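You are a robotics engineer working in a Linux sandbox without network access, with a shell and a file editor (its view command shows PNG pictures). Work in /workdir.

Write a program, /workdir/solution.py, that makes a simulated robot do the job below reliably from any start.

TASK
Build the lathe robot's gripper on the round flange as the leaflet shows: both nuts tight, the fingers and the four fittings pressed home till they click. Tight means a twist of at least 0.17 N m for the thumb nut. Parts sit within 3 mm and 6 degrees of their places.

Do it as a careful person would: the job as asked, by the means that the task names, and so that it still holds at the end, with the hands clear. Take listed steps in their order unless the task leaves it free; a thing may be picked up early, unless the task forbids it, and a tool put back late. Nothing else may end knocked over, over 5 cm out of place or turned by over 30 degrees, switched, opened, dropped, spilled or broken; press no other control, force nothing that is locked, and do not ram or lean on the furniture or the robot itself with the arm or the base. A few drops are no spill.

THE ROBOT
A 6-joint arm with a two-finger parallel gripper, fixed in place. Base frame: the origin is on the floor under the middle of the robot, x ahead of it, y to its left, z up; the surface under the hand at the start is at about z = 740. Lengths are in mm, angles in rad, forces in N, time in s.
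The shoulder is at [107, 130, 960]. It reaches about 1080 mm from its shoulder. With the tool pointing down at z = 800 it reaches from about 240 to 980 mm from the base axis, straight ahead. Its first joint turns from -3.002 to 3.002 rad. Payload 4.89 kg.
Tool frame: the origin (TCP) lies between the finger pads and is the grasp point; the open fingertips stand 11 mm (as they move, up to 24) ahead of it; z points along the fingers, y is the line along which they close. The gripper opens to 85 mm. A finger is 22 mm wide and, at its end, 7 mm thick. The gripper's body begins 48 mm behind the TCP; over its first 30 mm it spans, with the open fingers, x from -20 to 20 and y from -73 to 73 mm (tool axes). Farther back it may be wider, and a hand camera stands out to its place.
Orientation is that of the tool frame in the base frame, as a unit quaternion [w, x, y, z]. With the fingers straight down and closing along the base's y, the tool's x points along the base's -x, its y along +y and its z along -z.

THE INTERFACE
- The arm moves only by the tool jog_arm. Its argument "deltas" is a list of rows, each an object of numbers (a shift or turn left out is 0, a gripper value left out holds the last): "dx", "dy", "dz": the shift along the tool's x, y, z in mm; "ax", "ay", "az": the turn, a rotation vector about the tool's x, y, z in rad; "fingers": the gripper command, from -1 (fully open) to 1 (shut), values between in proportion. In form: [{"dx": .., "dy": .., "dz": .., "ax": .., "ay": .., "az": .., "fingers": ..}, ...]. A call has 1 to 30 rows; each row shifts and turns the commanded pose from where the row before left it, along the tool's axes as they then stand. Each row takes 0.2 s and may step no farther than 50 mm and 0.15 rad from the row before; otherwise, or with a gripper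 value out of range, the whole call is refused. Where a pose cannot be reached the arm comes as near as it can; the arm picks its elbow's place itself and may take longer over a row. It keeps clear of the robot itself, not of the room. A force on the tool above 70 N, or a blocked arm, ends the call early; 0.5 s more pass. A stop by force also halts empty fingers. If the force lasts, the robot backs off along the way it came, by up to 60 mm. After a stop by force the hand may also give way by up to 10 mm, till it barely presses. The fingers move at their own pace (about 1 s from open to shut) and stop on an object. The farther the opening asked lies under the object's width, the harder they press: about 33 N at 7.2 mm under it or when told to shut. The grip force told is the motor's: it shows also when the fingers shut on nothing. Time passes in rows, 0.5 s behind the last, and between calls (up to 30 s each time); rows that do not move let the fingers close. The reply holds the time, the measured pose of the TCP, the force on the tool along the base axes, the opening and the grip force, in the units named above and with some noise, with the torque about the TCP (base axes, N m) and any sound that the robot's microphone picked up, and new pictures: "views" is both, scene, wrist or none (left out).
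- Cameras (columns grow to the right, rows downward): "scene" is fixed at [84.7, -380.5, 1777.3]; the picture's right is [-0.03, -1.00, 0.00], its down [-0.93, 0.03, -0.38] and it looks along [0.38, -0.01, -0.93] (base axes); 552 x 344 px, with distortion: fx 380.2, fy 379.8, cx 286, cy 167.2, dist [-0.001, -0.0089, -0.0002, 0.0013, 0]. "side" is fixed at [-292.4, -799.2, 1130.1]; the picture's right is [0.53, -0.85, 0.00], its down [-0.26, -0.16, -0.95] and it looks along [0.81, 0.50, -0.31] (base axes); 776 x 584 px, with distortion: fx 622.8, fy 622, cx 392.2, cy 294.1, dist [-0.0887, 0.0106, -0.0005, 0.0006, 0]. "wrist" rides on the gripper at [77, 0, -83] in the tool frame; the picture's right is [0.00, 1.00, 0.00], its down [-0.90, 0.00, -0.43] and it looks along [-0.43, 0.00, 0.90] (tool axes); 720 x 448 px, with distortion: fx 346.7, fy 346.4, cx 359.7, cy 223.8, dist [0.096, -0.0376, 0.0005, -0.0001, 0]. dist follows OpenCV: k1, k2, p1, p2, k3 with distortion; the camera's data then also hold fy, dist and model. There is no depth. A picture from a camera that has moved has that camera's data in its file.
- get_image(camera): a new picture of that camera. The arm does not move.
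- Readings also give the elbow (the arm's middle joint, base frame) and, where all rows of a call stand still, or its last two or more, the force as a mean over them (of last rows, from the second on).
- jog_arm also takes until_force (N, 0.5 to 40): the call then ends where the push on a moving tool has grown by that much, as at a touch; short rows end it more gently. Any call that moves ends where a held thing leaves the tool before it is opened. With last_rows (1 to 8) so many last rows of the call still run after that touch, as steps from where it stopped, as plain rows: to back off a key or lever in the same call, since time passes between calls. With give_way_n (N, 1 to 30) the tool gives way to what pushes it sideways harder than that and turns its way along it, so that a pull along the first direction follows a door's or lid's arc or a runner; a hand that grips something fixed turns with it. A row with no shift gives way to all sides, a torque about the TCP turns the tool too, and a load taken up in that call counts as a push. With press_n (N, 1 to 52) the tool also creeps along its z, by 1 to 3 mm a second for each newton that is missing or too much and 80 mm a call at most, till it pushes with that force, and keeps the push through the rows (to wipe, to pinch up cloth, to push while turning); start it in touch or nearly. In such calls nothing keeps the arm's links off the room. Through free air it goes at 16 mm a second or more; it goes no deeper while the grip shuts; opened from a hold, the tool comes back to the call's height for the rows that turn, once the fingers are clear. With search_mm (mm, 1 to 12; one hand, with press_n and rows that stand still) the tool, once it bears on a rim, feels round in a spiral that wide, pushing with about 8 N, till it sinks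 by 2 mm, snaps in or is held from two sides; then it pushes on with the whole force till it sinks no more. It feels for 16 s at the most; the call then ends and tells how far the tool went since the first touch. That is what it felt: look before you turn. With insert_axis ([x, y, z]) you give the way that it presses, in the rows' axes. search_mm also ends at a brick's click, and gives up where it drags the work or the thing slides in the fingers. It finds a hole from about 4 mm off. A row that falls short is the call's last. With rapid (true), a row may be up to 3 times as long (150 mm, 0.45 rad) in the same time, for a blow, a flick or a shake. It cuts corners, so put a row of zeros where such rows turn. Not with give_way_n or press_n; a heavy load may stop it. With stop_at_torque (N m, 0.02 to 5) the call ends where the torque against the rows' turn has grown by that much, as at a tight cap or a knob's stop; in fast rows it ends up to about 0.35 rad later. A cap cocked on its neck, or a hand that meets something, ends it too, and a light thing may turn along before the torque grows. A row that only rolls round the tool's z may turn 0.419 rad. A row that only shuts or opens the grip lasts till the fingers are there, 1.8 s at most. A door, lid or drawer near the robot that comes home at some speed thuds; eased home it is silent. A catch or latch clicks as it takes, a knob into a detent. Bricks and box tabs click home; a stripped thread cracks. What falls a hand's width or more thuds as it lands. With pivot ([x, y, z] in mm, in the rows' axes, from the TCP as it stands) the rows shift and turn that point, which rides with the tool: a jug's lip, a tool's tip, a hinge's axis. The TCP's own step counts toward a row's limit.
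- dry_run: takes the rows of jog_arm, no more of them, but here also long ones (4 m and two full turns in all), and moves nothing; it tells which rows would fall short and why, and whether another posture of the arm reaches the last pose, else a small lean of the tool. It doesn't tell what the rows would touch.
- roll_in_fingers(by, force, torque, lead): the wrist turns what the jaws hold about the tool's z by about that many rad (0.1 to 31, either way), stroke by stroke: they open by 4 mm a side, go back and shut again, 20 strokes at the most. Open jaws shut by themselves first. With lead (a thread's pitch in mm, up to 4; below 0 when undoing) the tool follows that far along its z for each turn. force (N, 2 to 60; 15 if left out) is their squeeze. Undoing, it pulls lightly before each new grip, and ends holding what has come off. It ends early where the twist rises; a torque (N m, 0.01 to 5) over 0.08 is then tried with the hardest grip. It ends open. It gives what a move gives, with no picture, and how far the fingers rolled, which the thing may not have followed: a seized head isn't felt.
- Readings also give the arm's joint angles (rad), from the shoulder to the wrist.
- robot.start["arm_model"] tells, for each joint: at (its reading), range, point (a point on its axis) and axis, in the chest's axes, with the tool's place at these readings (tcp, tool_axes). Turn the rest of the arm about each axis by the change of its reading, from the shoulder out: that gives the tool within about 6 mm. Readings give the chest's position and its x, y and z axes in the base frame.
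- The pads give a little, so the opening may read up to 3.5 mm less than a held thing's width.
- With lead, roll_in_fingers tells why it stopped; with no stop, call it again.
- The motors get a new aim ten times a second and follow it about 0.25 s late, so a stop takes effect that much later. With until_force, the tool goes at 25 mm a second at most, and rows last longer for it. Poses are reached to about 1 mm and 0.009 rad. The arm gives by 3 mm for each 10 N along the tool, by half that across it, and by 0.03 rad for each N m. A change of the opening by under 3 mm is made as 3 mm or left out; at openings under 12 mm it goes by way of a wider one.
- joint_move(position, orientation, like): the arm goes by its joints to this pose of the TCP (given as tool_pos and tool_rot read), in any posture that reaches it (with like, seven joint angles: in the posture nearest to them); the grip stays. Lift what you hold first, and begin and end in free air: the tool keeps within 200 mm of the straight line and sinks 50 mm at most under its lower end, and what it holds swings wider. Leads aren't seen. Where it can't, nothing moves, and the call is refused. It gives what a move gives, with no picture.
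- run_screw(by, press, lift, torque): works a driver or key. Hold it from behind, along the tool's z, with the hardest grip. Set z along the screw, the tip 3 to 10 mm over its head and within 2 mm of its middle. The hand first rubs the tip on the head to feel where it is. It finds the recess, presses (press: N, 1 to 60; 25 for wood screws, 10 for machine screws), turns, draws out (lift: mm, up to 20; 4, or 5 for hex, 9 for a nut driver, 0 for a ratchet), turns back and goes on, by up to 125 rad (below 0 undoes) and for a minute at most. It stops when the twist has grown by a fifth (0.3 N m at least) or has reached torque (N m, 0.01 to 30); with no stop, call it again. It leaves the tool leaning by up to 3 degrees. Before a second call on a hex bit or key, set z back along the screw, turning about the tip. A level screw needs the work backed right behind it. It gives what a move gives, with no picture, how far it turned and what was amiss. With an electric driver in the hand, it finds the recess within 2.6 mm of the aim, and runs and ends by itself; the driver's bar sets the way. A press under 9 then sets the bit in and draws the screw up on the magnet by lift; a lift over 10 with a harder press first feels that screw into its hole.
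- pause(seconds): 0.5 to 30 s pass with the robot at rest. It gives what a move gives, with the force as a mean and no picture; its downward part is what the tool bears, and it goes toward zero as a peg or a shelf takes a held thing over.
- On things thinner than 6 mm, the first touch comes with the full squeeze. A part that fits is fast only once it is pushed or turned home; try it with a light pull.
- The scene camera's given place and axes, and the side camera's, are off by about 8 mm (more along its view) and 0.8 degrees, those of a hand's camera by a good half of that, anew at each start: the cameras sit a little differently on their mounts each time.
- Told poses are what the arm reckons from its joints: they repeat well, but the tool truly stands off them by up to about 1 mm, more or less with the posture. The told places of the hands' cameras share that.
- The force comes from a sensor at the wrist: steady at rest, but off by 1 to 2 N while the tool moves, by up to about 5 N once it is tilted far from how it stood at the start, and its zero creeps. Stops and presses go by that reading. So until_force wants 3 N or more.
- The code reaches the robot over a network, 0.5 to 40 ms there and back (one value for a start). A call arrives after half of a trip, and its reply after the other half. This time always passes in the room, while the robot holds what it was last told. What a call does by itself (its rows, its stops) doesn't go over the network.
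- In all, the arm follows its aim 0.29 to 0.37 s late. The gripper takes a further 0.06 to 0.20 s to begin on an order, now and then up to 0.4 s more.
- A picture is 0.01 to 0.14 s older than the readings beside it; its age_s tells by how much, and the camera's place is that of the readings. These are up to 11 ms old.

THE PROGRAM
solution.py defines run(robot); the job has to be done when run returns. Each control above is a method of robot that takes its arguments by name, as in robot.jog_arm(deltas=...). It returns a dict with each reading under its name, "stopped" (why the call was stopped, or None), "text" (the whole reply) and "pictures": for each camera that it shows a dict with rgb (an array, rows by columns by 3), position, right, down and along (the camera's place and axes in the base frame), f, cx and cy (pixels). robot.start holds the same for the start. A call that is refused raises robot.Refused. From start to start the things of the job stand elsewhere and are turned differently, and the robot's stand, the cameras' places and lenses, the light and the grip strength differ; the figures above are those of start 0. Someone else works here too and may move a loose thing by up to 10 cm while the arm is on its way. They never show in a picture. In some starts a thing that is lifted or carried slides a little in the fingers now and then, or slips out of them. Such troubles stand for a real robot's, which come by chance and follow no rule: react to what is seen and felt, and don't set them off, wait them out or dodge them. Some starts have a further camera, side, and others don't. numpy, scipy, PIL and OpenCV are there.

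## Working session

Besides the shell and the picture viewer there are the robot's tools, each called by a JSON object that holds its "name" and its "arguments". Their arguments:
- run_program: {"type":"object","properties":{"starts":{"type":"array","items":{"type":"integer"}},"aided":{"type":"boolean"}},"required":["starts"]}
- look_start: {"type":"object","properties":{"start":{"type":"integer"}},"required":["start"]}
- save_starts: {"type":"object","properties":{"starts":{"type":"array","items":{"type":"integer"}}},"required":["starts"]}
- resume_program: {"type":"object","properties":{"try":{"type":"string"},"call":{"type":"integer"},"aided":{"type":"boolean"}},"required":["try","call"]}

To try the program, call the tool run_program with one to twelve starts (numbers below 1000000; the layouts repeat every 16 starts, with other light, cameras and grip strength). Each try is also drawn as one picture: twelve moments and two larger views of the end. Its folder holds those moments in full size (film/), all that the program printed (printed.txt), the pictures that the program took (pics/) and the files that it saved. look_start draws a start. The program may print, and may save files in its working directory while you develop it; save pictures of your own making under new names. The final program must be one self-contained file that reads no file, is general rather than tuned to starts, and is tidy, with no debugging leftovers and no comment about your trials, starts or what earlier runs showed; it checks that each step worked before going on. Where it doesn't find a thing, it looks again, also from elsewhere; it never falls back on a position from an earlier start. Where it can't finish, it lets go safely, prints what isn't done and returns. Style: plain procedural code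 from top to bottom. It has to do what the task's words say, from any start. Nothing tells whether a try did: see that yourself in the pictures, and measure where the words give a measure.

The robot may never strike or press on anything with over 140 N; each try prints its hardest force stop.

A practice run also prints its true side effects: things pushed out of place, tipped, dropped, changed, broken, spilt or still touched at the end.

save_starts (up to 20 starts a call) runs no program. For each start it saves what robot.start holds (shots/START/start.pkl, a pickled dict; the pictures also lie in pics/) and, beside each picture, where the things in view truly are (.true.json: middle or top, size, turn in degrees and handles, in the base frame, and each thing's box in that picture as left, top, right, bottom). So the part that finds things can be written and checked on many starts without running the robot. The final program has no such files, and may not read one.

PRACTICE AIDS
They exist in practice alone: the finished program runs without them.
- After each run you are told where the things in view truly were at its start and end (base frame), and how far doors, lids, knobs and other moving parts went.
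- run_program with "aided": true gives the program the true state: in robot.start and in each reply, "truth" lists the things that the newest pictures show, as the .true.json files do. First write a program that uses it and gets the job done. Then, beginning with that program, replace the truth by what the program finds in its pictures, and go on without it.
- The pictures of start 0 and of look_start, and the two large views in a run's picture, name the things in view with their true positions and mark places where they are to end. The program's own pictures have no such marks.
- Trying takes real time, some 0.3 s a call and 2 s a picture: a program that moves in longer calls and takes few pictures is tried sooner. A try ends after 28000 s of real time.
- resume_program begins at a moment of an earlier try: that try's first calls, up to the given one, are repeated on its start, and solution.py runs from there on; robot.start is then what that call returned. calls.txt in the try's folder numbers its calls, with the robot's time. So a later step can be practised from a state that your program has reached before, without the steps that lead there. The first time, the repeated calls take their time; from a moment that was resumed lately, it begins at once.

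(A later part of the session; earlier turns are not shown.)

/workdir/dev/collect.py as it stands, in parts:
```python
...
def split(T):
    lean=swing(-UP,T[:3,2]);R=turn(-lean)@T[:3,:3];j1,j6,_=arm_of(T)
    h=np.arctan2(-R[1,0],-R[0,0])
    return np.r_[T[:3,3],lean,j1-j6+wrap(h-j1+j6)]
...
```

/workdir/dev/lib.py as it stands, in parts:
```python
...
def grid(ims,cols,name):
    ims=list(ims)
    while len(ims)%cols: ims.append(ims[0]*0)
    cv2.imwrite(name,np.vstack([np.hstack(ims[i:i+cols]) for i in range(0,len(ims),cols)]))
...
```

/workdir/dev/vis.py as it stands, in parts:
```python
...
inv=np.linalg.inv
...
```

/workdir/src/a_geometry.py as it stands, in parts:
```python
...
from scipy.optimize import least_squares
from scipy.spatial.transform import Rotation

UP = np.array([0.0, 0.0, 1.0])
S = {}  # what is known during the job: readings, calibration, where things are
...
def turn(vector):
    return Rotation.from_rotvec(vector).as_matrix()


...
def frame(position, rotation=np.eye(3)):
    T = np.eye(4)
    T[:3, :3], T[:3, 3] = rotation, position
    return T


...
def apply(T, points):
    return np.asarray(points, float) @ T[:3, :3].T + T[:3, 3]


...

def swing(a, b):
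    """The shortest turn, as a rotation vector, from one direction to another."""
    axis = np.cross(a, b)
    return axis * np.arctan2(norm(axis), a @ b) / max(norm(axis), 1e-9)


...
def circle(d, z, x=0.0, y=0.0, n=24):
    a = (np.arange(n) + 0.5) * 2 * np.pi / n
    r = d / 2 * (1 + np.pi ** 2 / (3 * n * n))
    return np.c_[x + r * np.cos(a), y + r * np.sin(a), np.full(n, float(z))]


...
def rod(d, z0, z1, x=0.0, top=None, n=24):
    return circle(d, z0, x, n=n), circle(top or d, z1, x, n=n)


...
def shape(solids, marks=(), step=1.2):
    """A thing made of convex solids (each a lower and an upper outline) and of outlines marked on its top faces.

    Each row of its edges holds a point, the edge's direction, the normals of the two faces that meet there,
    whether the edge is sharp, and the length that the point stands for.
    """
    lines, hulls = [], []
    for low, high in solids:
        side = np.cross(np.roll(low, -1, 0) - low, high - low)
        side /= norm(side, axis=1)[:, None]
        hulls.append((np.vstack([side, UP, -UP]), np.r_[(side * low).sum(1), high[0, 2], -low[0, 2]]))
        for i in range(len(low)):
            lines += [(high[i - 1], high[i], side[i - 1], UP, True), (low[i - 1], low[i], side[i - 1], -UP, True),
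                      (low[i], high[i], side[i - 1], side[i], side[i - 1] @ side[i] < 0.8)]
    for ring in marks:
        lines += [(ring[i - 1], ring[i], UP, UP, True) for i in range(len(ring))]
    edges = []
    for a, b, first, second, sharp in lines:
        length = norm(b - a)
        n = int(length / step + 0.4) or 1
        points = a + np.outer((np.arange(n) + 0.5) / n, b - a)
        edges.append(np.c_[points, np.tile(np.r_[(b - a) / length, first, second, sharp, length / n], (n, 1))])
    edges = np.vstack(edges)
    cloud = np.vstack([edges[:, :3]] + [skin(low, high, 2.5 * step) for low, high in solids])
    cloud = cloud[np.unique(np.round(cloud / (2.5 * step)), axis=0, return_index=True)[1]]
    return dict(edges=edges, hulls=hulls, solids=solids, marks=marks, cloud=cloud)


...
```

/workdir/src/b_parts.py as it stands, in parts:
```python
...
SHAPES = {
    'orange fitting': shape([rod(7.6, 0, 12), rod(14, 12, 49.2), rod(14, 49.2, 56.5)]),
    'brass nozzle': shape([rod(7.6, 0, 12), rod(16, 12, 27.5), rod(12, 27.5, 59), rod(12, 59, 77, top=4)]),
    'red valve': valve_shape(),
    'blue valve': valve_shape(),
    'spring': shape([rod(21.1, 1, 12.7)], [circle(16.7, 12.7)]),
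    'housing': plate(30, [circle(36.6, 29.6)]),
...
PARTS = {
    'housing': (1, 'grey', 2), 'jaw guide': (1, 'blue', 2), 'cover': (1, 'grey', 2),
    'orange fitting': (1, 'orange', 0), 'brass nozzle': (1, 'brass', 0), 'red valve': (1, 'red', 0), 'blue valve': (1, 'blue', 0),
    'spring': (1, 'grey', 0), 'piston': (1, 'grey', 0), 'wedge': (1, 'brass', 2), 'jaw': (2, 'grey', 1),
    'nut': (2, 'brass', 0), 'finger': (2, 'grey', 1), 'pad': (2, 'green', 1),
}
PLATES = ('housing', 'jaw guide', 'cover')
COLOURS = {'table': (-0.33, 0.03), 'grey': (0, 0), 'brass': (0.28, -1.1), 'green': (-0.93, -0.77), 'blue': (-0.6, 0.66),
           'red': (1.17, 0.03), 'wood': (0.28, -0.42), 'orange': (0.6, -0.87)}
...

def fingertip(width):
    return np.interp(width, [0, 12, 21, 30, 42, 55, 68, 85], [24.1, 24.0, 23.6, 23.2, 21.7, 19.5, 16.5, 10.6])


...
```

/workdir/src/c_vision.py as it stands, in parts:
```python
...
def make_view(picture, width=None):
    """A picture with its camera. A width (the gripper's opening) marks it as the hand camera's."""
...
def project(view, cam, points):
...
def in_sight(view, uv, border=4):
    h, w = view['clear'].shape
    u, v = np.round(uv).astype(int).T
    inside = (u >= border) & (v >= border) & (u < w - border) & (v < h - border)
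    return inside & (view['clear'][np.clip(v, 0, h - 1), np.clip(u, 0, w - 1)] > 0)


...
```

{"name": "run_program", "arguments": {"starts": [0,3,5,10]}}

```text
start 0: the program ran to its end; ended at 944 s after 513 calls; force stops 0; side effects: none; picture: runs/012_start0/film.png
truly, at the start (base frame, mm): coil spring middle [528.0, -80.0, 747.0], turned -7.0 degrees; cylinder housing middle [425.0, -221.0, 755.0], turned -149.0 degrees; piston middle [775.0, -152.0, 758.0], turned -176.0 degrees; jaw guide middle [615.0, -212.0, 752.0], turned 60.0 degrees; brass wedge middle [757.0, -222.0, 748.0], turned 81.0 degrees; cover plate middle [652.0, 4.0, 744.0], turned -56.0 degrees; sliding jaw middle [592.0, -337.0, 761.0], turned 31.0 degrees; grip pad middle [361.0, -371.0, 756.0], turned 38.0 degrees; sliding jaw middle [309.0, -510.0, 761.0], turned -20.0 degrees; grip pad middle [127.0, -534.0, 756.0], turned -129.0 degrees; gripper finger middle [400.0, -697.0, 764.0], turned 105.0 degrees; thumb nut middle [409.0, -419.0, 756.0], turned 38.0 degrees; gripper finger middle [330.0, -695.0, 764.0], turned -152.0 degrees; thumb nut middle [224.0, -561.0, 756.0], turned -13.0 degrees; red air valve middle [407.0, -607.0, 760.0], turned -120.0 degrees; brass nozzle middle [394.0, -560.0, 784.0], turned -135.0 degrees
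truly, at the end (base frame, mm): coil spring middle [488.0, -347.0, 783.0], turned 23.0 degrees; cylinder housing middle [488.0, -347.0, 791.0], turned 45.0 degrees; piston middle [488.0, -347.0, 808.0], turned 155.0 degrees; jaw guide middle [488.0, -346.0, 818.0], turned 45.0 degrees; brass wedge middle [487.0, -347.0, 820.0], turned 45.0 degrees; cover plate middle [489.0, -347.0, 834.0], turned -135.0 degrees; sliding jaw middle [473.0, -361.0, 833.0], turned -135.0 degrees; grip pad middle [475.0, -358.0, 874.0], turned -135.0 degrees; sliding jaw middle [503.0, -332.0, 833.0], turned 45.0 degrees; grip pad middle [500.0, -334.0, 874.0], turned 44.0 degrees; gripper finger middle [471.0, -362.0, 862.0], turned -135.0 degrees; thumb nut middle [451.0, -383.0, 854.0], turned -121.0 degrees; gripper finger middle [504.0, -330.0, 862.0], turned 45.0 degrees; thumb nut middle [525.0, -310.0, 854.0], turned -72.0 degrees; red air valve middle [429.0, -332.0, 783.0], turned -115.0 degrees; brass nozzle middle [547.0, -361.0, 802.0], turned -104.0 degrees

start 3: the program ran to its end; ended at 617 s after 376 calls; force stops 0; side effects: none; picture: runs/012_start3/film.png
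truly, at the start (base frame, mm): coil spring middle [547.0, -152.0, 747.0], turned 147.0 degrees; cylinder housing middle [755.0, 29.0, 755.0], turned 85.0 degrees; piston middle [483.0, -197.0, 758.0], turned 81.0 degrees; jaw guide middle [688.0, -185.0, 752.0], turned -33.0 degrees; brass wedge middle [822.0, -134.0, 748.0], turned 78.0 degrees; cover plate middle [911.0, -237.0, 744.0], turned 126.0 degrees; sliding jaw middle [566.0, -450.0, 761.0], turned -124.0 degrees; grip pad middle [238.0, -601.0, 756.0], turned -44.0 degrees; sliding jaw middle [169.0, -531.0, 761.0], turned -41.0 degrees; grip pad middle [289.0, -382.0, 756.0], turned 99.0 degrees; gripper finger middle [343.0, -253.0, 764.0], turned 107.0 degrees; thumb nut middle [418.0, -379.0, 756.0], turned 173.0 degrees; gripper finger middle [468.0, -630.0, 764.0], turned -116.0 degrees; thumb nut middle [464.0, -423.0, 756.0], turned -41.0 degrees; red air valve middle [746.0, -388.0, 760.0], turned -104.0 degrees; brass nozzle middle [465.0, -560.0, 784.0], turned -135.0 degrees
truly, at the end (base frame, mm): coil spring middle [558.0, -346.0, 783.0], turned 103.0 degrees; cylinder housing middle [558.0, -346.0, 791.0], turned -135.0 degrees; piston middle [558.0, -346.0, 808.0], turned 84.0 degrees; jaw guide middle [559.0, -346.0, 818.0], turned -134.0 degrees; brass wedge middle [559.0, -346.0, 820.0], turned 46.0 degrees; cover plate middle [559.0, -347.0, 834.0], turned 45.0 degrees; sliding jaw middle [544.0, -362.0, 833.0], turned -135.0 degrees; grip pad middle [238.0, -601.0, 756.0], turned -44.0 degrees; sliding jaw middle [574.0, -331.0, 833.0], turned 45.0 degrees; grip pad middle [289.0, -382.0, 756.0], turned 99.0 degrees; gripper finger middle [343.0, -253.0, 764.0], turned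 107.0 degrees; thumb nut middle [522.0, -383.0, 854.0], turned 83.0 degrees; gripper finger middle [468.0, -630.0, 764.0], turned -116.0 degrees; thumb nut middle [392.0, -448.0, 750.0], turned -64.0 degrees; red air valve middle [499.0, -332.0, 783.0], turned -104.0 degrees; brass nozzle middle [618.0, -360.0, 802.0], turned -122.0 degrees
Not done: the nut was not found

start 5: the program ran to its end; ended at 841 s after 418 calls; force stops 0; side effects: none; picture: runs/012_start5/film.png
truly, at the start (base frame, mm): coil spring middle [776.0, -172.0, 747.0], turned -41.0 degrees; cylinder housing middle [497.0, -182.0, 755.0], turned -178.0 degrees; piston middle [813.0, -109.0, 758.0], turned 99.0 degrees; jaw guide middle [606.0, 10.0, 752.0], turned -49.0 degrees; brass wedge middle [683.0, -117.0, 748.0], turned 63.0 degrees; cover plate middle [645.0, -289.0, 744.0], turned 86.0 degrees; sliding jaw middle [273.0, -370.0, 761.0], turned -150.0 degrees; grip pad middle [386.0, -351.0, 756.0], turned 118.0 degrees; sliding jaw middle [151.0, -587.0, 761.0], turned -70.0 degrees; grip pad middle [345.0, -408.0, 756.0], turned 80.0 degrees; gripper finger middle [566.0, -433.0, 764.0], turned 47.0 degrees; thumb nut middle [405.0, -478.0, 756.0], turned 56.0 degrees; gripper finger middle [295.0, -427.0, 764.0], turned 65.0 degrees; thumb nut middle [239.0, -573.0, 756.0], turned -82.0 degrees; red air valve middle [612.0, -400.0, 760.0], turned 95.0 degrees; brass nozzle middle [394.0, -560.0, 784.0], turned -135.0 degrees
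truly, at the end (base frame, mm): coil spring middle [488.0, -347.0, 783.0], turned -11.0 degrees; cylinder housing middle [488.0, -346.0, 791.0], turned 45.0 degrees; piston middle [488.0, -346.0, 808.0], turned 60.0 degrees; jaw guide middle [488.0, -346.0, 818.0], turned -135.0 degrees; brass wedge middle [488.0, -346.0, 820.0], turned -135.0 degrees; cover plate middle [487.0, -346.0, 834.0], turned 45.0 degrees; sliding jaw middle [473.0, -360.0, 833.0], turned -135.0 degrees; grip pad middle [386.0, -351.0, 756.0], turned 118.0 degrees; sliding jaw middle [503.0, -330.0, 833.0], turned 45.0 degrees; grip pad middle [345.0, -408.0, 756.0], turned 80.0 degrees; gripper finger middle [566.0, -433.0, 764.0], turned 47.0 degrees; thumb nut middle [451.0, -383.0, 854.0], turned -104.0 degrees; gripper finger middle [295.0, -427.0, 764.0], turned 65.0 degrees; thumb nut middle [525.0, -310.0, 854.0], turned -135.0 degrees; red air valve middle [429.0, -332.0, 783.0], turned 82.0 degrees; brass nozzle middle [547.0, -360.0, 802.0], turned -105.0 degrees
Not done: the finger cannot be taken

start 10: the program ran to its end; ended at 268 s after 200 calls; force stops 0; side effects: none; picture: runs/012_start10/film.png
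truly, at the start (base frame, mm): coil spring middle [686.0, 14.0, 747.0], turned -11.0 degrees; cylinder housing middle [618.0, -120.0, 755.0], turned 54.0 degrees; piston middle [789.0, 62.0, 758.0], turned 93.0 degrees; jaw guide middle [735.0, -198.0, 752.0], turned -151.0 degrees; brass wedge middle [893.0, -174.0, 748.0], turned 115.0 degrees; cover plate middle [824.0, -271.0, 744.0], turned -124.0 degrees; sliding jaw middle [536.0, -592.0, 761.0], turned 157.0 degrees; grip pad middle [435.0, -248.0, 756.0], turned 111.0 degrees; sliding jaw middle [761.0, -354.0, 761.0], turned -160.0 degrees; grip pad middle [607.0, -446.0, 756.0], turned -72.0 degrees; gripper finger middle [683.0, -434.0, 764.0], turned 5.0 degrees; thumb nut middle [274.0, -445.0, 756.0], turned -48.0 degrees; gripper finger middle [421.0, -634.0, 764.0], turned 126.0 degrees; thumb nut middle [558.0, -422.0, 756.0], turned 50.0 degrees; red air valve middle [476.0, -416.0, 760.0], turned -35.0 degrees; brass nozzle middle [500.0, -525.0, 784.0], turned -135.0 degrees
truly, at the end (base frame, mm): coil spring middle [594.0, -311.0, 783.0], turned 5.0 degrees; cylinder housing middle [594.0, -311.0, 791.0], turned -134.0 degrees; piston middle [733.0, 43.0, 758.0], turned 80.0 degrees; jaw guide middle [735.0, -198.0, 752.0], turned -151.0 degrees; brass wedge middle [893.0, -174.0, 748.0], turned 115.0 degrees; cover plate middle [824.0, -271.0, 744.0], turned -124.0 degrees; sliding jaw middle [536.0, -592.0, 761.0], turned 157.0 degrees; grip pad middle [435.0, -248.0, 756.0], turned 111.0 degrees; sliding jaw middle [761.0, -354.0, 761.0], turned -160.0 degrees; grip pad middle [607.0, -446.0, 756.0], turned -72.0 degrees; gripper finger middle [683.0, -434.0, 764.0], turned 5.0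 degrees; thumb nut middle [274.0, -445.0, 756.0], turned -48.0 degrees; gripper finger middle [421.0, -634.0, 764.0], turned 126.0 degrees; thumb nut middle [558.0, -422.0, 756.0], turned 50.0 degrees; red air valve middle [535.0, -297.0, 783.0], turned -17.0 degrees; brass nozzle middle [653.0, -325.0, 802.0], turned -120.0 degrees
Not done: the piston was not found
```

```bash
cd /workdir/runs && for s in 0 3 5 10; do echo "== $s"; grep -E 'STEP|miss|foot|pressed|searched|relaxed|SLIP|END' 012_start$s/log.txt | tr '\n' ' ' | sed 's/STEP/\n/g' | cut -c1-260; done; echo; awk '/STEP nut/{c++} c==1' 012_start0/log.txt | grep -A14 '^miss' | cut -c1-330
```

```text
== 0

 orange fitting miss [-0.08 -0.22] foot 10.5 [-0.07  0.01] searched 0.9 [1.47 1.1 ] pressed -0.6 [-0.28  0.88] relaxed -0.6 [0.48 0.56] [-2.99 -2.06 -3.58] 
 brass nozzle miss [-0.21 -0.02] foot 1.9 [-0.02  0.35] pressed -1.1 [-0.9   0.31] relaxed -1.1 [-0.66  0.29] [-2.83 -0.42 -2.2 ] 
 red valve miss [ 0.39 -0.01] foot 10.81 [0.24 0.22] searched 0.96 [ 1.26 -0.92] pressed -1.93 [ 0.03 -0.61] relaxed -1.95 [0.71 0.31] [-2.75 -1.23 -0.51] 
 blue valve miss [-0.39  0.15] foot 0.61 [ 0.16 -0.52] pressed -1.6 [-1.19  0.09] relaxed -1.6 [-0.14  0.19] [-2.04  2.34 -1.81] 
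 spring miss [-0.13 -0.1 ] foot -0.1 [-0.06  0.17] 
 housing miss [0.   0.58] foot -0.2 [-0.11  0.66] 
 piston miss [-0.38 -0.13] foot -0.1 [-0.88  0.11] 
 jaw guide miss [0.45 0.41] foot -0.2 [0.09 0.53] 
 wedge miss [-0.49  0.43] foot 9.7 [-0.18  0.12] 
 jaw miss [-0.25  0.09] foot -0.0 [ 0.16 -0.02] 
 jaw miss [-0.59 -0.18] foot 17.6 [-0.79 -0.11] searched 0.11 [0.25 0.61] 
 cover miss [0.15 0.4 ] foot -0.0 [0.02 0.94] relaxed -0.0 [0.02 0.94] [ 0.07 -0.21  0.1 ] 
 nut miss [-0.09 -0.08] foot 5.9 [0.11 0.8 ] 
 nut miss [0.27 0.16] foot 5.9 [0.57 1.03] 
 finger miss [-0.32  0.25] foot 0.5 [0.14 0.03] pressed -0.7 [ 0.56 -0.69] relaxed -0.7 [-0.42  0.74] [ 0.42 -0.   -0.1 ] 
 finger miss [-0.02  0.12] foot 0.6 [0.11 0.56] pressed -0.7 [ 0.28 -0.8 ] relaxed -0.6 [0.33 0.34] [ 1.2   0.21 -3.5 ] 
 pad miss [-0.05 -0.31] foot -0.59 [-0.11  0.13] relaxed -0.49 [-0.04  0.06] [-0.71 -0.14 -1.  ] 
 pad miss [0.13 0.27] foot 19.5 [0.01 0.03] searched -0.33 [ 0.38 -2.83] END 944.2 real 835 
== 3

 orange fitting miss [ 0.1  -0.32] foot 0.9 [-0.06 -0.35] pressed -0.7 [-0.8  -0.62] relaxed -0.7 [0.44 0.  ] [-2.33  0.78 -2.8 ] 
 brass nozzle miss [-0.13  0.56] foot 12.6 [-0.08 -0.37] searched 2.8 [-0.24  0.08] pressed -2.0 [-1.9  -0.26] relaxed -2.0 [-0.86 -0.39] [-0.26 -0.56 -4.6 ] 
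 red valve miss [-0.12 -0.64] foot 10.71 [-0.05 -0.41] searched 1.0 [ 0.28 -0.56] pressed -2.4 [-0.92 -0.48] relaxed -2.4 [ 0.24 -0.25] [-2.62  0.2  -0.7 ] 
 blue valve miss [-0.25 -0.12] foot 13.2 [ 0.03 -0.13] searched 2.8 [0.63 0.12] pressed -1.7 [-0.97 -0.49] relaxed -1.7 [ 0.14 -0.36] [-2.69  0.42 -0.9 ] 
 spring miss [-0.46  0.41] foot 3.9 [-0.06  0.1 ] searched -0.0 [ 1.03 -1.95] 
 housing miss [ 0.58 -0.23] foot 0.2 [ 0.21 -0.4 ] 
 piston miss [-0.43  0.53] foot 13.1 [-0.07  0.  ] searched -0.1 [ 3.03 -0.74] 
 jaw guide miss [0.44 0.26] foot 45.8 [-0.04 -0.51] searched 3.2 [-0.29 -1.  ] 
 wedge miss [0.04 0.05] foot 9.9 [-0.12 -0.08] 
 jaw miss [0.44 0.09] foot -0.2 [0.31 0.08] relaxed -0.2 [0.31 0.08] [ 0.71  0.43 -1.1 ] 
 jaw miss [0.28 0.15] foot -0.1 [0.26 0.25] 
 cover miss [-0.11 -0.06] foot 0.4 [ 0.29 -0.22] 
 nut miss [-0.27 -0.19] foot 6.1 [-0.02 -0.27] 
 nut END 617.1 real 502 
== 5

 orange fitting miss [0.27 0.34] foot 0.7 [0.1  0.06] pressed -0.7 [-1.21  0.57] relaxed -0.7 [0.04 0.37] [-3.81  0.82 -0.9 ] 
 brass nozzle miss [-0.02  0.1 ] foot 0.7 [-0.17  0.02] pressed -1.9 [-1.69  0.38] relaxed -1.9 [-0.58  0.59] [-3.62  0.52 -3.68] 
 red valve miss [0.3  0.28] foot 10.4 [-0.07  0.17] searched 0.9 [0.34 0.46] pressed -2.79 [-1.05  0.85] relaxed -2.8 [-0.07  0.92] [-3.76  1.52  1.22] 
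 blue valve miss [-0.3   0.31] foot 10.6 [-0.24  0.36] searched 0.9 [-0.08  0.61] pressed -2.6 [-1.17  0.36] relaxed -2.59 [0.01 0.6 ] [-3.82  0.99 -0.5 ] 
 spring miss [ 0.68 -0.5 ] foot 0.3 [ 0.52 -0.4 ] 
 housing miss [0.23 0.18] foot 0.0 [0.71 0.8 ] 
 piston miss [-0.48  0.05] foot 13.6 [-0.13  0.02] searched 0.0 [2.94 1.35] 
 jaw guide SLIPPED jaw guide [-336.21 -168.51  125.97] [-335.71 -169.43  -11.23] miss [0.21 0.38] foot 43.0 [0.13 0.16] searched 0.1 [1.07 0.51] 
 wedge miss [0.16 0.63] foot 9.5 [0.2  0.48] 
 jaw miss [0.03 0.47] foot 17.72 [0.24 0.25] searched -0.3 [2.75 1.12] 
 jaw miss [-0.35 -0.55] foot 17.91 [-0.33 -0.57] searched 0.11 [-0.04  1.04] 
 cover miss [-0.01 -0.58] foot 0.7 [0.55 0.34] 
 nut miss [0.54 0.07] foot 10.49 [0.65 0.84] 
 nut miss [0.41 0.51] foot 6.11 [0.9  1.09] 
 finger END 841.3 real 726 
== 10

 orange fitting miss [-0.19 -0.21] foot 0.7 [-0.22 -0.52] pressed -0.7 [-1.07 -0.25] relaxed -0.7 [-0.5  -0.25] [-1.49 -0.33 -3.7 ] 
 brass nozzle miss [-0.54  0.42] foot 10.7 [-0.6  -0.23] searched 1.02 [ 0.09 -1.88] pressed -1.88 [-1.69 -1.25] relaxed -1.88 [-0.72 -0.56] [-2.83  3.55 -3.28] 
 red valve miss [0.1  0.76] foot 10.3 [0.03 0.26] searched 0.8 [-0.74 -1.22] pressed -2.9 [-1.76 -1.12] relaxed -3.0 [-0.68 -0.44] [-1.34 -0.49 -3.3 ] 
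 blue valve miss [-0.6  -0.12] foot 9.8 [-0.63 -0.12] searched 0.5 [ 0.98 -0.91] pressed -2.6 [-0.67 -0.4 ] relaxed -2.6 [-0.21 -0.2 ] [-4.52  2.26 -0.82] 
 spring miss [ 0.09 -0.26] foot -0.2 [-0.27 -0.49] 
 housing miss [ 0.07 -0.01] foot 71.8 [ 0.22 -0.43] searched -0.09 [-0.   -0.86] 
 piston END 267.5 real 221 

miss [-0.09 -0.08]
    454.8 [ 450.6 -383.5  887.9] [0.8, 0.1, 0.7] 21.2 stopped in row 1: the force on the tool changed by as much a 
foot 5.9 [0.11 0.8 ]
    516.5 [ 450.6 -383.1  886.1] [0.1, 0.2, -0.4] 32.4  fingers rolled: 17.453 | strokes: 7
rolled 4.11 [-0.05, 0.04, 0.02]
    576.4 [ 450.6 -382.8  884.3] [0.5, -0.4, -0.1] 32.4  fingers rolled: 15.708 | strokes: 6
rolled 2.31 [0.04, 0.11, 0.03]
    610.9 [ 450.5 -383.   883.9] [0.7, -0.3, 0.3] 32.8 the twist at the wrist rose to the torque asked for fingers rolled: 4.904 | strokes: 4
rolled 1.91 [0.02, 0.13, 0.03]
    611.7 [ 450.5 -383.   883.9] [0.7, -0.5, 0.2] 29.6  
    612.5 [ 450.5 -382.9  916. ] [0.5, -0.4, -0.4] 29.6  
photo 80
  # done nut 80 [52.  0. 62.] 0.0 found 0.0
```

View /workdir/runs/012_start0/film.png

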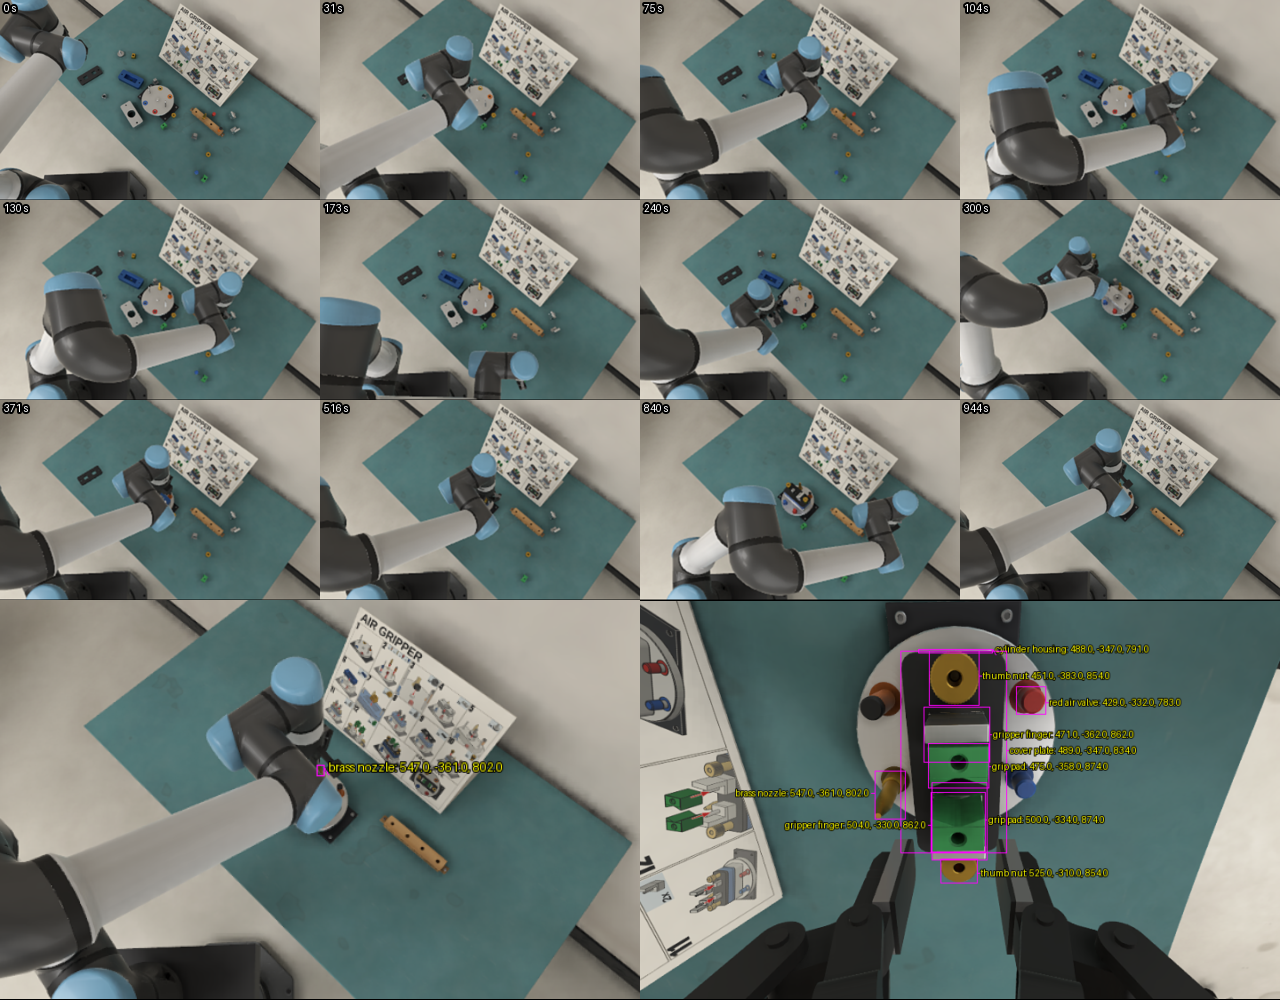

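```bash
cd /workdir/runs && tail -12 012_start3/log.txt | cut -c1-200; grep 'thing nut' 012_start3/log.txt; echo; tail -22 012_start10/log.txt | cut -c1-200; echo; grep -B12 -A3 SLIPPED 012_start5/log.txt | cut -c1-200;  tail -4 012_start5/log.txt; grep -E '# hand' 012_start{0,3,5,10}/log.txt | awk 'NR%2==0' | sed 's/.*start\([0-9]*\).*# hand/\1/; s/[0-9]* \[[^]]*\] [-0-9.]* found//' | tr -s ' ' | paste - - - | cut -c1-200
```

```text
    517.3 [ 521.9 -382.4  885.3] [0.0, 0.4, 0.8] 32.9  fingers rolled: 17.104 | strokes: 6
rolled 4.0 [-0.07, -0.01, 0.0]
    579.1 [ 521.8 -382.4  884.8] [-0.1, 0.2, 0.3] 32.5  fingers rolled: 15.708 | strokes: 6
rolled 3.51 [-0.03, -0.01, -0.01]
    614.7 [ 521.6 -382.4  884.6] [-0.5, 0.2, -0.2] 32.5 the twist at the wrist rose to the torque asked for fingers rolled: 4.887 | strokes: 4
rolled 3.31 [-0.05, -0.05, 0.0]
    616.2 [ 521.6 -382.4  884.5] [-0.4, 0.1, -0.1] 29.4  
    617.1 [ 521.5 -382.3  916.1] [0.1, 0.4, -0.6] 29.4  
photo 82
  # done nut 82 [52.  0. 62.] 75.0 found 0.0
STEP nut
END 617.1 real 502
thing nut [120.8 -12.8 -36. ] 135 0.69
thing nut [122.7 -76.3 -36. ] 135 0.67

  # flange flange 44 [-0.33  0.52  0.  ] 0.6 found 0.6 [-0.33  0.52] 0.64
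    247.7 [ 594.4 -312.1  884. ] [0.2, -0.5, -4.4] 56.1  
miss [ 0.07 -0.01]
    249.0 [ 594.2 -311.7  877.4] [-1.0, 0.6, -4.8] 56.1 stopped in row 1: the force on the tool changed by as much a 
foot 71.8 [ 0.22 -0.43]
    255.2 [ 593.6 -311.7  805.5] [0.0, -0.7, -3.3] 56.1 stopped in row 10: it sank and bears again, or is held from  the tool went since the first touch: [-0.7, 0.1, -56.9]
searched -0.09 [-0.   -0.86]
    256.3 [ 593.7 -311.7  805.6] [-0.3, -0.6, 0.3] 64.9  
    257.2 [ 593.4 -311.3  844.7] [0.1, -0.4, 0.2] 64.9  
photo 45
  # done housing 45 [-0.  0.  0.] 0.0 found 0.0
STEP piston
    258.2 [ 593.6 -311.3  864.8] [0.1, -0.4, -0.1] 64.9  
    262.7 [780.3  61.5 863.6] [0.1, -0.4, 0.6] 64.9  
    263.6 [780.   61.4 846.2] [0.0, -0.6, 0.3] 64.9  
photo 46
  # first piston 46 [-389.22 -132.72  -36.  ] 135.0 found 0.61
    265.7 [779.8  61.5 846. ] [0.3, -0.6, 0.4] 44.7  
    266.6 [775.2  57.2 846.1] [0.0, -0.3, 0.1] 44.7  
    267.5 [775.4  57.1 825. ] [0.3, -0.7, 0.7] 44.7  
photo 47
END 267.5 real 221

photo 52
  # last jaw guide 52 [-335.38 -169.25  -36.  ] -94.0 found 0.68
    283.5 [605.5   9.4 809.8] [0.1, -0.2, 0.6] 68.0  
    284.3 [604.3  10.7 786.9] [0.4, -0.3, 0.6] 68.0  
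    285.2 [605.6  11.  787. ] [0.5, 0.2, 0.5] 68.0  
    286.8 [605.2  10.9 764.9] [0.1, -0.3, 0.6] 68.0  
    287.6 [605.2  10.9 764.9] [0.8, 0.1, 0.4] 68.0  
    289.7 [605.1  10.8 765. ] [-0.9, 0.1, 1.7] 56.0  
photo 53
  # hand jaw guide 53 [-335.66 -169.1   -35.72] -94.1 found 0.6 [-0.08  0.64  0.    0.    0.    0.2 ]
    290.7 [605.1  10.7 795.5] [0.0, -0.3, -3.6] 56.0  
    292.1 [606.1  10.5 902.2] [-0.1, 0.0, -0.8] 9.9 stopped in row 3: the held thing left the tool; the commande 
SLIPPED jaw guide [-336.21 -168.51  125.97] [-335.71 -169.43  -11.23]
    292.9 [606.1  10.5 902.2] [-0.3, -0.5, -0.2] 0.0  
    293.8 [605.5  10.6 915. ] [0.0, -0.5, -0.4] 0.0  
    296.1 [594.4   9.8 915. ] [0.9, 1.1, 0.3] 0.0  
    841.3 [ 559.1 -428.6  852.6] [0.3, 0.5, 0.0] 29.6  
photo 90
  # first finger 90 [  5.91 116.24 -36.  ] -178.2 found 0.78
END 841.3 real 726
0 orange fitting 0.67 [-0.8 0.01 1.44 0. -0.42 0.01]	0 brass nozzle 0.65 [ 0.64 0.09 -0.26 0. -0.57 0.02]	0 red valve 0.77 [-0.37 -0.14 0.62 0. -0.35 0.01]
0 blue valve 0.82 [-0.36 0.01 0.74 0. -0.5 -0.01]	0 spring 0.7 [ 0.49 0.12 -0.44 0. -0.65 0. ]	0 housing 0.81 [-0.07 -0.07 0.61 0. -0.02 -0.03]
0 piston 0.57 [-0.19 0.14 1.38 0. -1.18 0.03]	0 jaw guide 0.77 [-0.07 -0.01 0.47 0. 0.07 -0.01]	0 wedge 0.82 [-0.15 0.03 0.51 0. -0.52 -0.15]
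0 jaw 0.56 [-0.51 0.26 0.52 0. -0.13 -0.24]	0 jaw 0.73 [-0.48 0.14 0.69 0. -0.09 -0.12]	0 cover 0.71 [-0.02 0.03 0.35 0. -0.18 -0.05]
0 nut 0.75 [-0.63 -0.15 0.82 0. 0.18 -0.04]	0 nut 0.69 [-0.41 -0.18 0.44 0. 0.17 -0.03]	0 finger 0.82 [ 0.1 0. -0.1 0. -0.52 0.36]
0 finger 0.79 [ 0.66 0.01 -0.44 0. -1.46 0.38]	0 pad 0.54 [-1.89 0.68 1.93 0. 0.8 -0.1 ]	0 pad 0.46 [-1.03 -0.15 0.74 0. -0.17 1.51]
3 orange fitting 0.65 [-1.09 -0.35 1.47 0. -0.28 0.01]	3 brass nozzle 0.57 [ 0.26 -0.03 1.07 0. -0.02 0.03]	3 red valve 0.81 [-0.51 0.14 0.79 0. -0.33 0.02]
3 blue valve 0.8 [-0.54 0.1 0.91 0. -0.44 0.01]	3 spring 0.63 [-0.12 -0.04 -0. 0. 0.39 -0.05]	3 housing 0.8 [-0.16 0.18 0.86 0. -0.3 -0.19]
3 piston 0.59 [ 0.36 -0.01 -0.52 0. -0.15 0.08]	3 jaw guide 0.7 [ 0.3 0.01 2.63 0. -0.06 -0.02]	3 wedge 0.82 [-0.02 0.05 0.33 0. -0.64 -0.13]
3 jaw 0.62 [-0.53 0.16 0.86 0. -0.18 0.32]	3 jaw 0.69 [-0.49 0.19 0.85 0. -0.13 0.19]	3 cover 0.75 [-0.06 0.02 0.66 0. -0.18 -0. ]
3 nut 0.74 [-0.61 0.03 0.72 0. 0.22 -0.01]	5 orange fitting 0.63 [-0.3 1.24 0.56 0. -0.51 0.07]	5 brass nozzle 0.53 [-0.08 0.08 0. 0. -0.23 -0.06]
5 red valve 0.69 [-0.44 0.03 0.75 0. -0.55 0.01]	5 blue valve 0.66 [-0.38 0.28 0.74 0. -0.69 0. ]	5 spring 0.62 [-0.13 0.03 0.45 0. -0.12 0. ]
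5 housing 0.78 [-0.09 0.07 0.54 0. 0.02 0.01]	5 piston 0.58 [ 0.02 -0.18 0.16 0. -0.48 -0.06]	5 jaw guide 0.56 [0.07 0.6 0. 0. 0. 0.22]
5 wedge 0.76 [ 1.05 0.64 0. 0. 0. -0.02]	5 jaw 0.52 [1.58 0.99 0. 0. 0. 0.34]	5 jaw 0.59 [0.57 1.28 0. 0. 0. 0.07]
5 cover 0.67 [0.39 0.62 0. 0. 0. 0.09]	5 nut 0.6 [0.31 0.91 0. 0. 0. 0.06]	5 nut 0.62 [0.38 0.66 0. 0. 0. 0.04]
10 orange fitting 0.44 [-0.07 -0.9 0. 0. 0. 0.02]	10 brass nozzle 0.54 [-0.19 -0.73 0. 0. 0. -0.04]	10 red valve 0.58 [ 0.04 -0.56 0. 0. 0. 0.01]
10 blue valve 0.51 [ 0.11 -0.5 0. 0. 0. -0.01]	10 spring 0.58 [-0.4 -0.52 0. 0. 0. -0.04]	10 housing 0.67 [-0.07 -0.54 0. 0. 0. 0.07]
```

```bash
cd /workdir/dev && cat >> lib.py <<'EOF'
def load(run):
    out={}
    with open(f'/workdir/runs/{run}/views.pkl','rb') as f:
        while True:
            try: n,pic,w,st=pickle.load(f)
            except EOFError: return out
            out[n]=(pic,w,st)
def restore(V,n):
    pic,w,st=V[n];S.clear();S.update(st)
    v=make_view(dict(pic,rgb=cv2.imdecode(pic['rgb'],1)),w);v['tool']=v['told']@inv(S['mount']);v['n']=n
    return v
def log(*a): pass
def show(*a): pass
def bgr(v): return np.ascontiguousarray(v['picture']['rgb'][::-1,::-1,::-1])
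EOF
cat > pics.py <<'EOF'
from lib import *
ims=[]
for a in sys.argv[1:]:
    run,ns=a.split(':');V=load(run)
    for n in map(int,ns.split(',')):
        n=n if n>0 else max(V)+1+n
        im=bgr(restore(V,n));cv2.putText(im,f'{run} {n}',(4,440),0,0.6,(0,255,255),1)
        ims.append(cv2.resize(im,None,fx=0.8,fy=0.8,interpolation=cv2.INTER_AREA))
grid(ims,min(3,len(ims)),'/workdir/dev/o.png')
EOF
python pics.py 012_start3:-2,-1 012_start10:-3,-2,-1 012_start5:-1
```

```text
(no output)
```

View /workdir/dev/o.png

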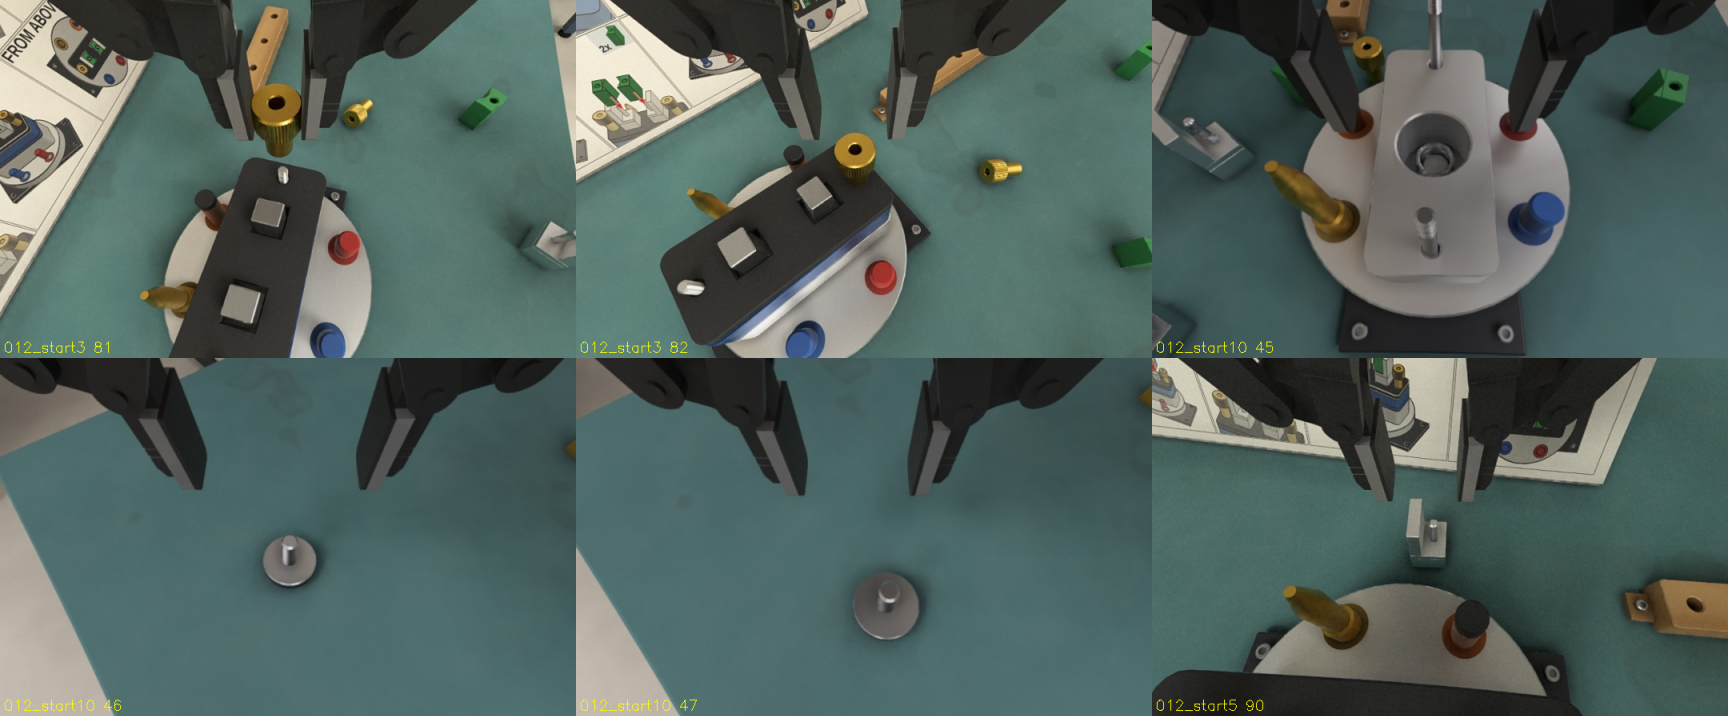

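```bash
cd /workdir/dev && cat > track.py <<'EOF'
from lib import *
run=sys.argv[1];X,Y=map(float,sys.argv[2:4]);V=load(run);ims=[]
for n in V:
    if 'flange' not in V[n][2] or n<int(sys.argv[4]): continue
    v=restore(V,n);p=apply(S['flange'],[[X,Y,-20]]);uv=project(v,v['cam'],p)
    if not in_sight(v,uv,10)[0]: continue
    d=(p[0]-v['cam'][:3,3])@v['cam'][:3,2];k=d/346*1.3
    M=np.array([[-k,0,80+k*uv[0,0]],[0,-k,80+k*uv[0,1]]])
    im=cv2.warpAffine(v['rgb'][:,:,::-1].astype(np.uint8),M,(160,160));cv2.putText(im,str(n),(2,14),0,0.5,(0,255,255),1);ims.append(im)
grid(ims[:44],11,'o.png')
EOF
python track.py 012_start3 122.7 -76.3 45; grep -n -A28 'STEP nut' ../runs/012_start3/log.txt | head -24 | cut -c1-160
```

```text
488:STEP nut
489-    424.7 [ 558.8 -346.2  900.5] [-0.3, 0.3, -0.3] 64.5  
490-    427.8 [ 444.6 -402.2  900.5] [0.1, 0.4, 0.2] 64.5  
491-    428.7 [ 445.  -402.   880.6] [-0.1, 0.7, 0.6] 64.5  
492-photo 76
493-  # first nut 76 [121.   -12.68 -36.  ] 134.7 found 0.71
494-    430.9 [ 445.  -402.   880.6] [0.1, 0.5, 0.4] 45.3  
495-    433.3 [ 464.3 -421.9  880.2] [-0.6, 0.9, 0.1] 45.3  
496-    434.3 [ 464.3 -422.5  821.5] [0.0, -0.1, 0.6] 45.3  
497-photo 77
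498-    435.5 [ 464.5 -422.3  844.7] [-0.2, 0.5, 0.1] 45.3  
499-    437.8 [ 411.6 -372.2  844.9] [0.2, 0.1, 0.0] 45.3  
500-photo 78
501-  # first nut 78 [122.49 -76.5  -36.  ] 134.6 found 0.65
502-    439.3 [ 411.8 -372.2  845.2] [0.0, 0.0, -0.1] 45.3  
503-    440.6 [ 418.1 -378.4  845.2] [-0.6, 0.4, 0.3] 45.3  
504-    441.4 [ 417.9 -378.3  821.1] [0.0, 0.3, 0.0] 45.3  
505-photo 79
506-  # last nut 79 [122.6  -76.61 -36.  ] 132.3 found 0.69
507-    443.0 [ 417.8 -378.3  821.1] [-0.1, 0.6, 0.3] 34.4  
508-    443.8 [ 417.5 -378.1  800.9] [-0.4, 0.1, 0.3] 34.4  
509-    444.7 [ 417.5 -378.2  799.4] [-0.5, 0.2, 0.5] 34.4  
510-    445.9 [ 417.4 -378.   783.2] [-0.4, 0.7, 1.3] 34.4  
511-    446.8 [ 417.4 -377.9  783.3] [-0.3, 1.0, 1.0] 34.4  
```

View /workdir/dev/o.png

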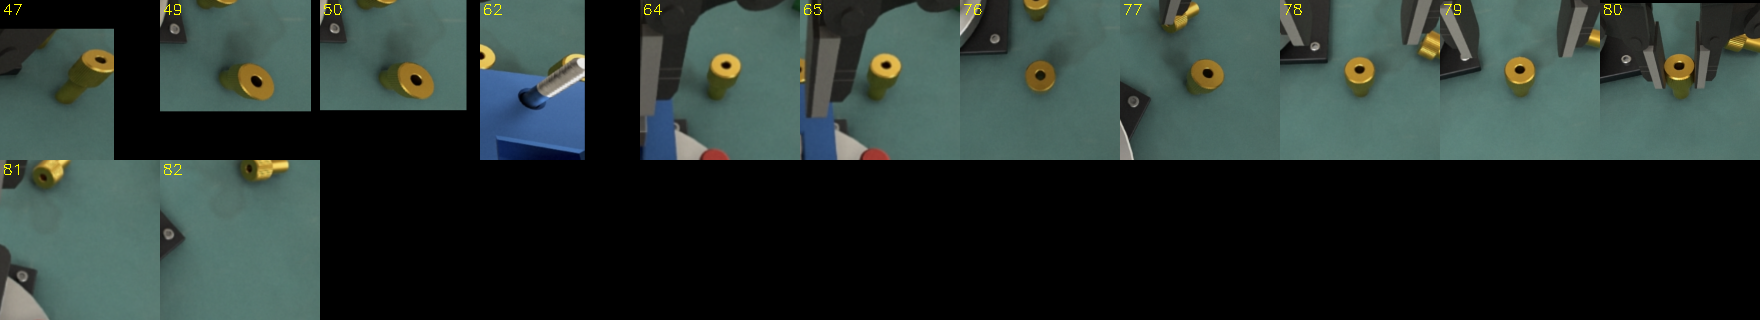

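```bash
cd /workdir
python - <<'EOF'
p='src/a_geometry.py';t=open(p).read()
t=t.replace("from scipy.spatial.transform","from scipy.spatial import ConvexHull\nfrom scipy.spatial.transform")
t=t.replace('''def swing(a, b):
    """The shortest turn, as a rotation vector, from one direction to another."""
    axis = np.cross(a, b)
''','''def swing(a, b):
    """The shortest turn, as a rotation vector, from one direction to another."""
    axis = np.cross(a, b) + [0, 1e-9, 0]
''').replace("/ max(norm(axis), 1e-9)","/ max(norm(axis), 1e-12)")
t=t.replace('''    cloud = cloud[np.unique(np.round(cloud / (2.5 * step)), axis=0, return_index=True)[1]]
    return dict(edges=edges, hulls=hulls, solids=solids, marks=marks, cloud=cloud)
''','''    cloud = cloud[np.unique(np.round(cloud / (2.5 * step)), axis=0, return_index=True)[1]]
    return dict(edges=edges, hulls=hulls, solids=solids, cloud=cloud, top=cloud[:, 2].max())
''')
open(p,'w').write(t)

p='src/b_parts.py';t=open(p).read()
t=t.replace('''

def fingertip(''','''

def centre_of_mass(kind):
    solids = [np.vstack(solid) for solid in SHAPES[kind]['solids']]
    return np.average([s.mean(0) for s in solids], 0, [ConvexHull(s).volume for s in solids])


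def resting_faces(kind):
    """The planes on which a part can rest, as rows of outward normal and offset; its foot comes first."""
    planes = ConvexHull(np.vstack([np.vstack(solid) for solid in SHAPES[kind]['solids']])).equations
    planes = planes[np.unique(planes.round(2) + 0.0, axis=0, return_index=True)[1]]
    under = CENTRES[kind] - planes[:, :3] * (planes[:, :3] @ CENTRES[kind] + planes[:, 3])[:, None]
    planes = planes[(under @ planes[:, :3].T + planes[:, 3]).max(1) < 0.15]
    return planes[planes[:, 2].argsort()]


CENTRES = {kind: centre_of_mass(kind) for kind in [*PARTS, 'rack']}
FACES = {kind: resting_faces(kind) for kind in CENTRES}


def resting(kind, plane, rotation=np.eye(3)):
    """The part tipped from a rotation onto one of its faces, with its middle over the origin."""
    rotation = turn(swing(rotation @ plane[:3], -UP)) @ rotation
    return frame([*-rotation[:2, 2] * SHAPES[kind]['top'] / 2, -plane[3]], rotation)


def fingertip(''',1)
t=t.replace("PLATES = ('housing', 'jaw guide', 'cover')","PLATES = ('housing', 'jaw guide', 'cover')\nEITHER_WAY_UP = ('spring', 'housing', 'cover', 'pad')")
t=t.replace("shape([rod(21.1, 1, 12.7)], [circle(16.7, 12.7)])","shape([rod(21.1, 0, 12.7)], [circle(16.7, 12.7)])")
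open(p,'w').write(t)
EOF
cd dev && python -c "
from lib import *
for k in PARTS:
    f=FACES[k]
    if PARTS[k][2]==0: f=f[(abs(f[:,1])<0.01)&(f[:,0]>-0.01)]
    print(k,CENTRES[k].round(1),len(FACES[k]),f.round(2).tolist()[:9])
"
```

```text
housing [-0.  -0.  14.8] 6 [[0.0, 0.0, -1.0, 0.0], [-1.0, -0.0, -0.0, -63.0], [0.0, -1.0, 0.0, -28.0], [-0.0, 1.0, -0.0, -28.0], [1.0, 0.0, 0.0, -63.0], [-0.0, 0.0, 1.0, -29.55]]
jaw guide [-0.  -0.  11.8] 6 [[0.0, 0.0, -1.0, 0.0], [-1.0, -0.0, -0.0, -63.0], [0.0, -1.0, 0.0, -28.0], [-0.0, 1.0, -0.0, -28.0], [1.0, 0.0, 0.0, -63.0], [-0.0, 0.0, 1.0, -23.55]]
cover [-0.  -0.   3.8] 6 [[0.0, 0.0, -1.0, 0.0], [-1.0, -0.0, -0.0, -63.0], [0.0, -1.0, 0.0, -28.0], [-0.0, 1.0, -0.0, -28.0], [1.0, 0.0, 0.0, -63.0], [-0.0, 0.0, 1.0, -7.55]]
orange fitting [-0.  -0.  32.2] 26 [[-0.0, 0.0, -1.0, 0.0], [1.0, 0.0, 0.0, -6.98], [0.0, -0.0, 1.0, -56.5]]
brass nozzle [-0.   0.  34.8] 26 [[-0.0, 0.0, -1.0, 0.0], [1.0, -0.0, 0.06, -9.7], [0.0, -0.0, 1.0, -77.0]]
red valve [-0.   0.  24.3] 26 [[0.0, 0.0, -1.0, -0.0], [1.0, 0.0, 0.0, -7.98], [0.0, -0.0, 1.0, -38.8]]
blue valve [-0.   0.  24.3] 26 [[0.0, 0.0, -1.0, -0.0], [1.0, 0.0, 0.0, -7.98], [0.0, -0.0, 1.0, -38.8]]
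spring [-0.  -0.   6.3] 26 [[0.0, 0.0, -1.0, -0.0], [1.0, 0.0, 0.0, -10.52], [0.0, -0.0, 1.0, -12.7]]
piston [-0.  -0.   7.8] 50 [[0.0, 0.0, -1.0, 0.0], [1.0, 0.0, 0.0, -17.75], [0.89, -0.0, 0.45, -20.12], [0.0, -0.0, 1.0, -35.0]]
wedge [0.  0.  7.8] 6 [[-0.0, -0.0, -1.0, 0.0], [0.0, -1.0, -0.0, -12.0], [0.0, 1.0, 0.0, -12.0], [-0.98, 0.0, 0.22, -11.71], [0.98, 0.0, 0.22, -11.71], [0.0, 0.0, 1.0, -15.7]]
jaw [ 1.6  0.  16.3] 10 [[-0.0, -0.0, -1.0, -0.0], [-0.97, 0.0, -0.25, -7.46], [0.0, 1.0, 0.0, -12.0], [-0.0, -1.0, -0.0, -12.0], [1.0, 0.0, 0.0, -12.3], [0.99, 0.0, 0.12, -14.28], [0.0, 0.99, 0.16, -14.58], [-0.0, -0.99, 0.16, -14.58], [-0.96, 0.0, 0.29, -16.4]]
nut [-0.  -0.  19.8] 50 [[-0.0, 0.0, -1.0, 0.0], [0.98, -0.0, -0.21, -6.63], [1.0, 0.0, 0.0, -10.97], [0.0, -0.0, 1.0, -32.1]]
finger [ 2.3  0.  17.7] 6 [[-0.0, -0.0, -1.0, 0.0], [-1.0, 0.0, 0.0, -12.0], [0.0, -1.0, -0.0, -14.0], [-0.0, 1.0, -0.0, -14.0], [1.0, 0.0, 0.0, -12.0], [-0.97, 0.0, 0.25, -16.57]]
pad [ 0.9  0.  16. ] 6 [[-0.0, -0.0, -1.0, 0.0], [-1.0, 0.0, -0.0, -9.3], [0.0, -1.0, 0.0, -13.0], [-0.0, 1.0, 0.0, -13.0], [1.0, 0.0, 0.0, -9.0], [-0.0, 0.0, 1.0, -32.0]]
```

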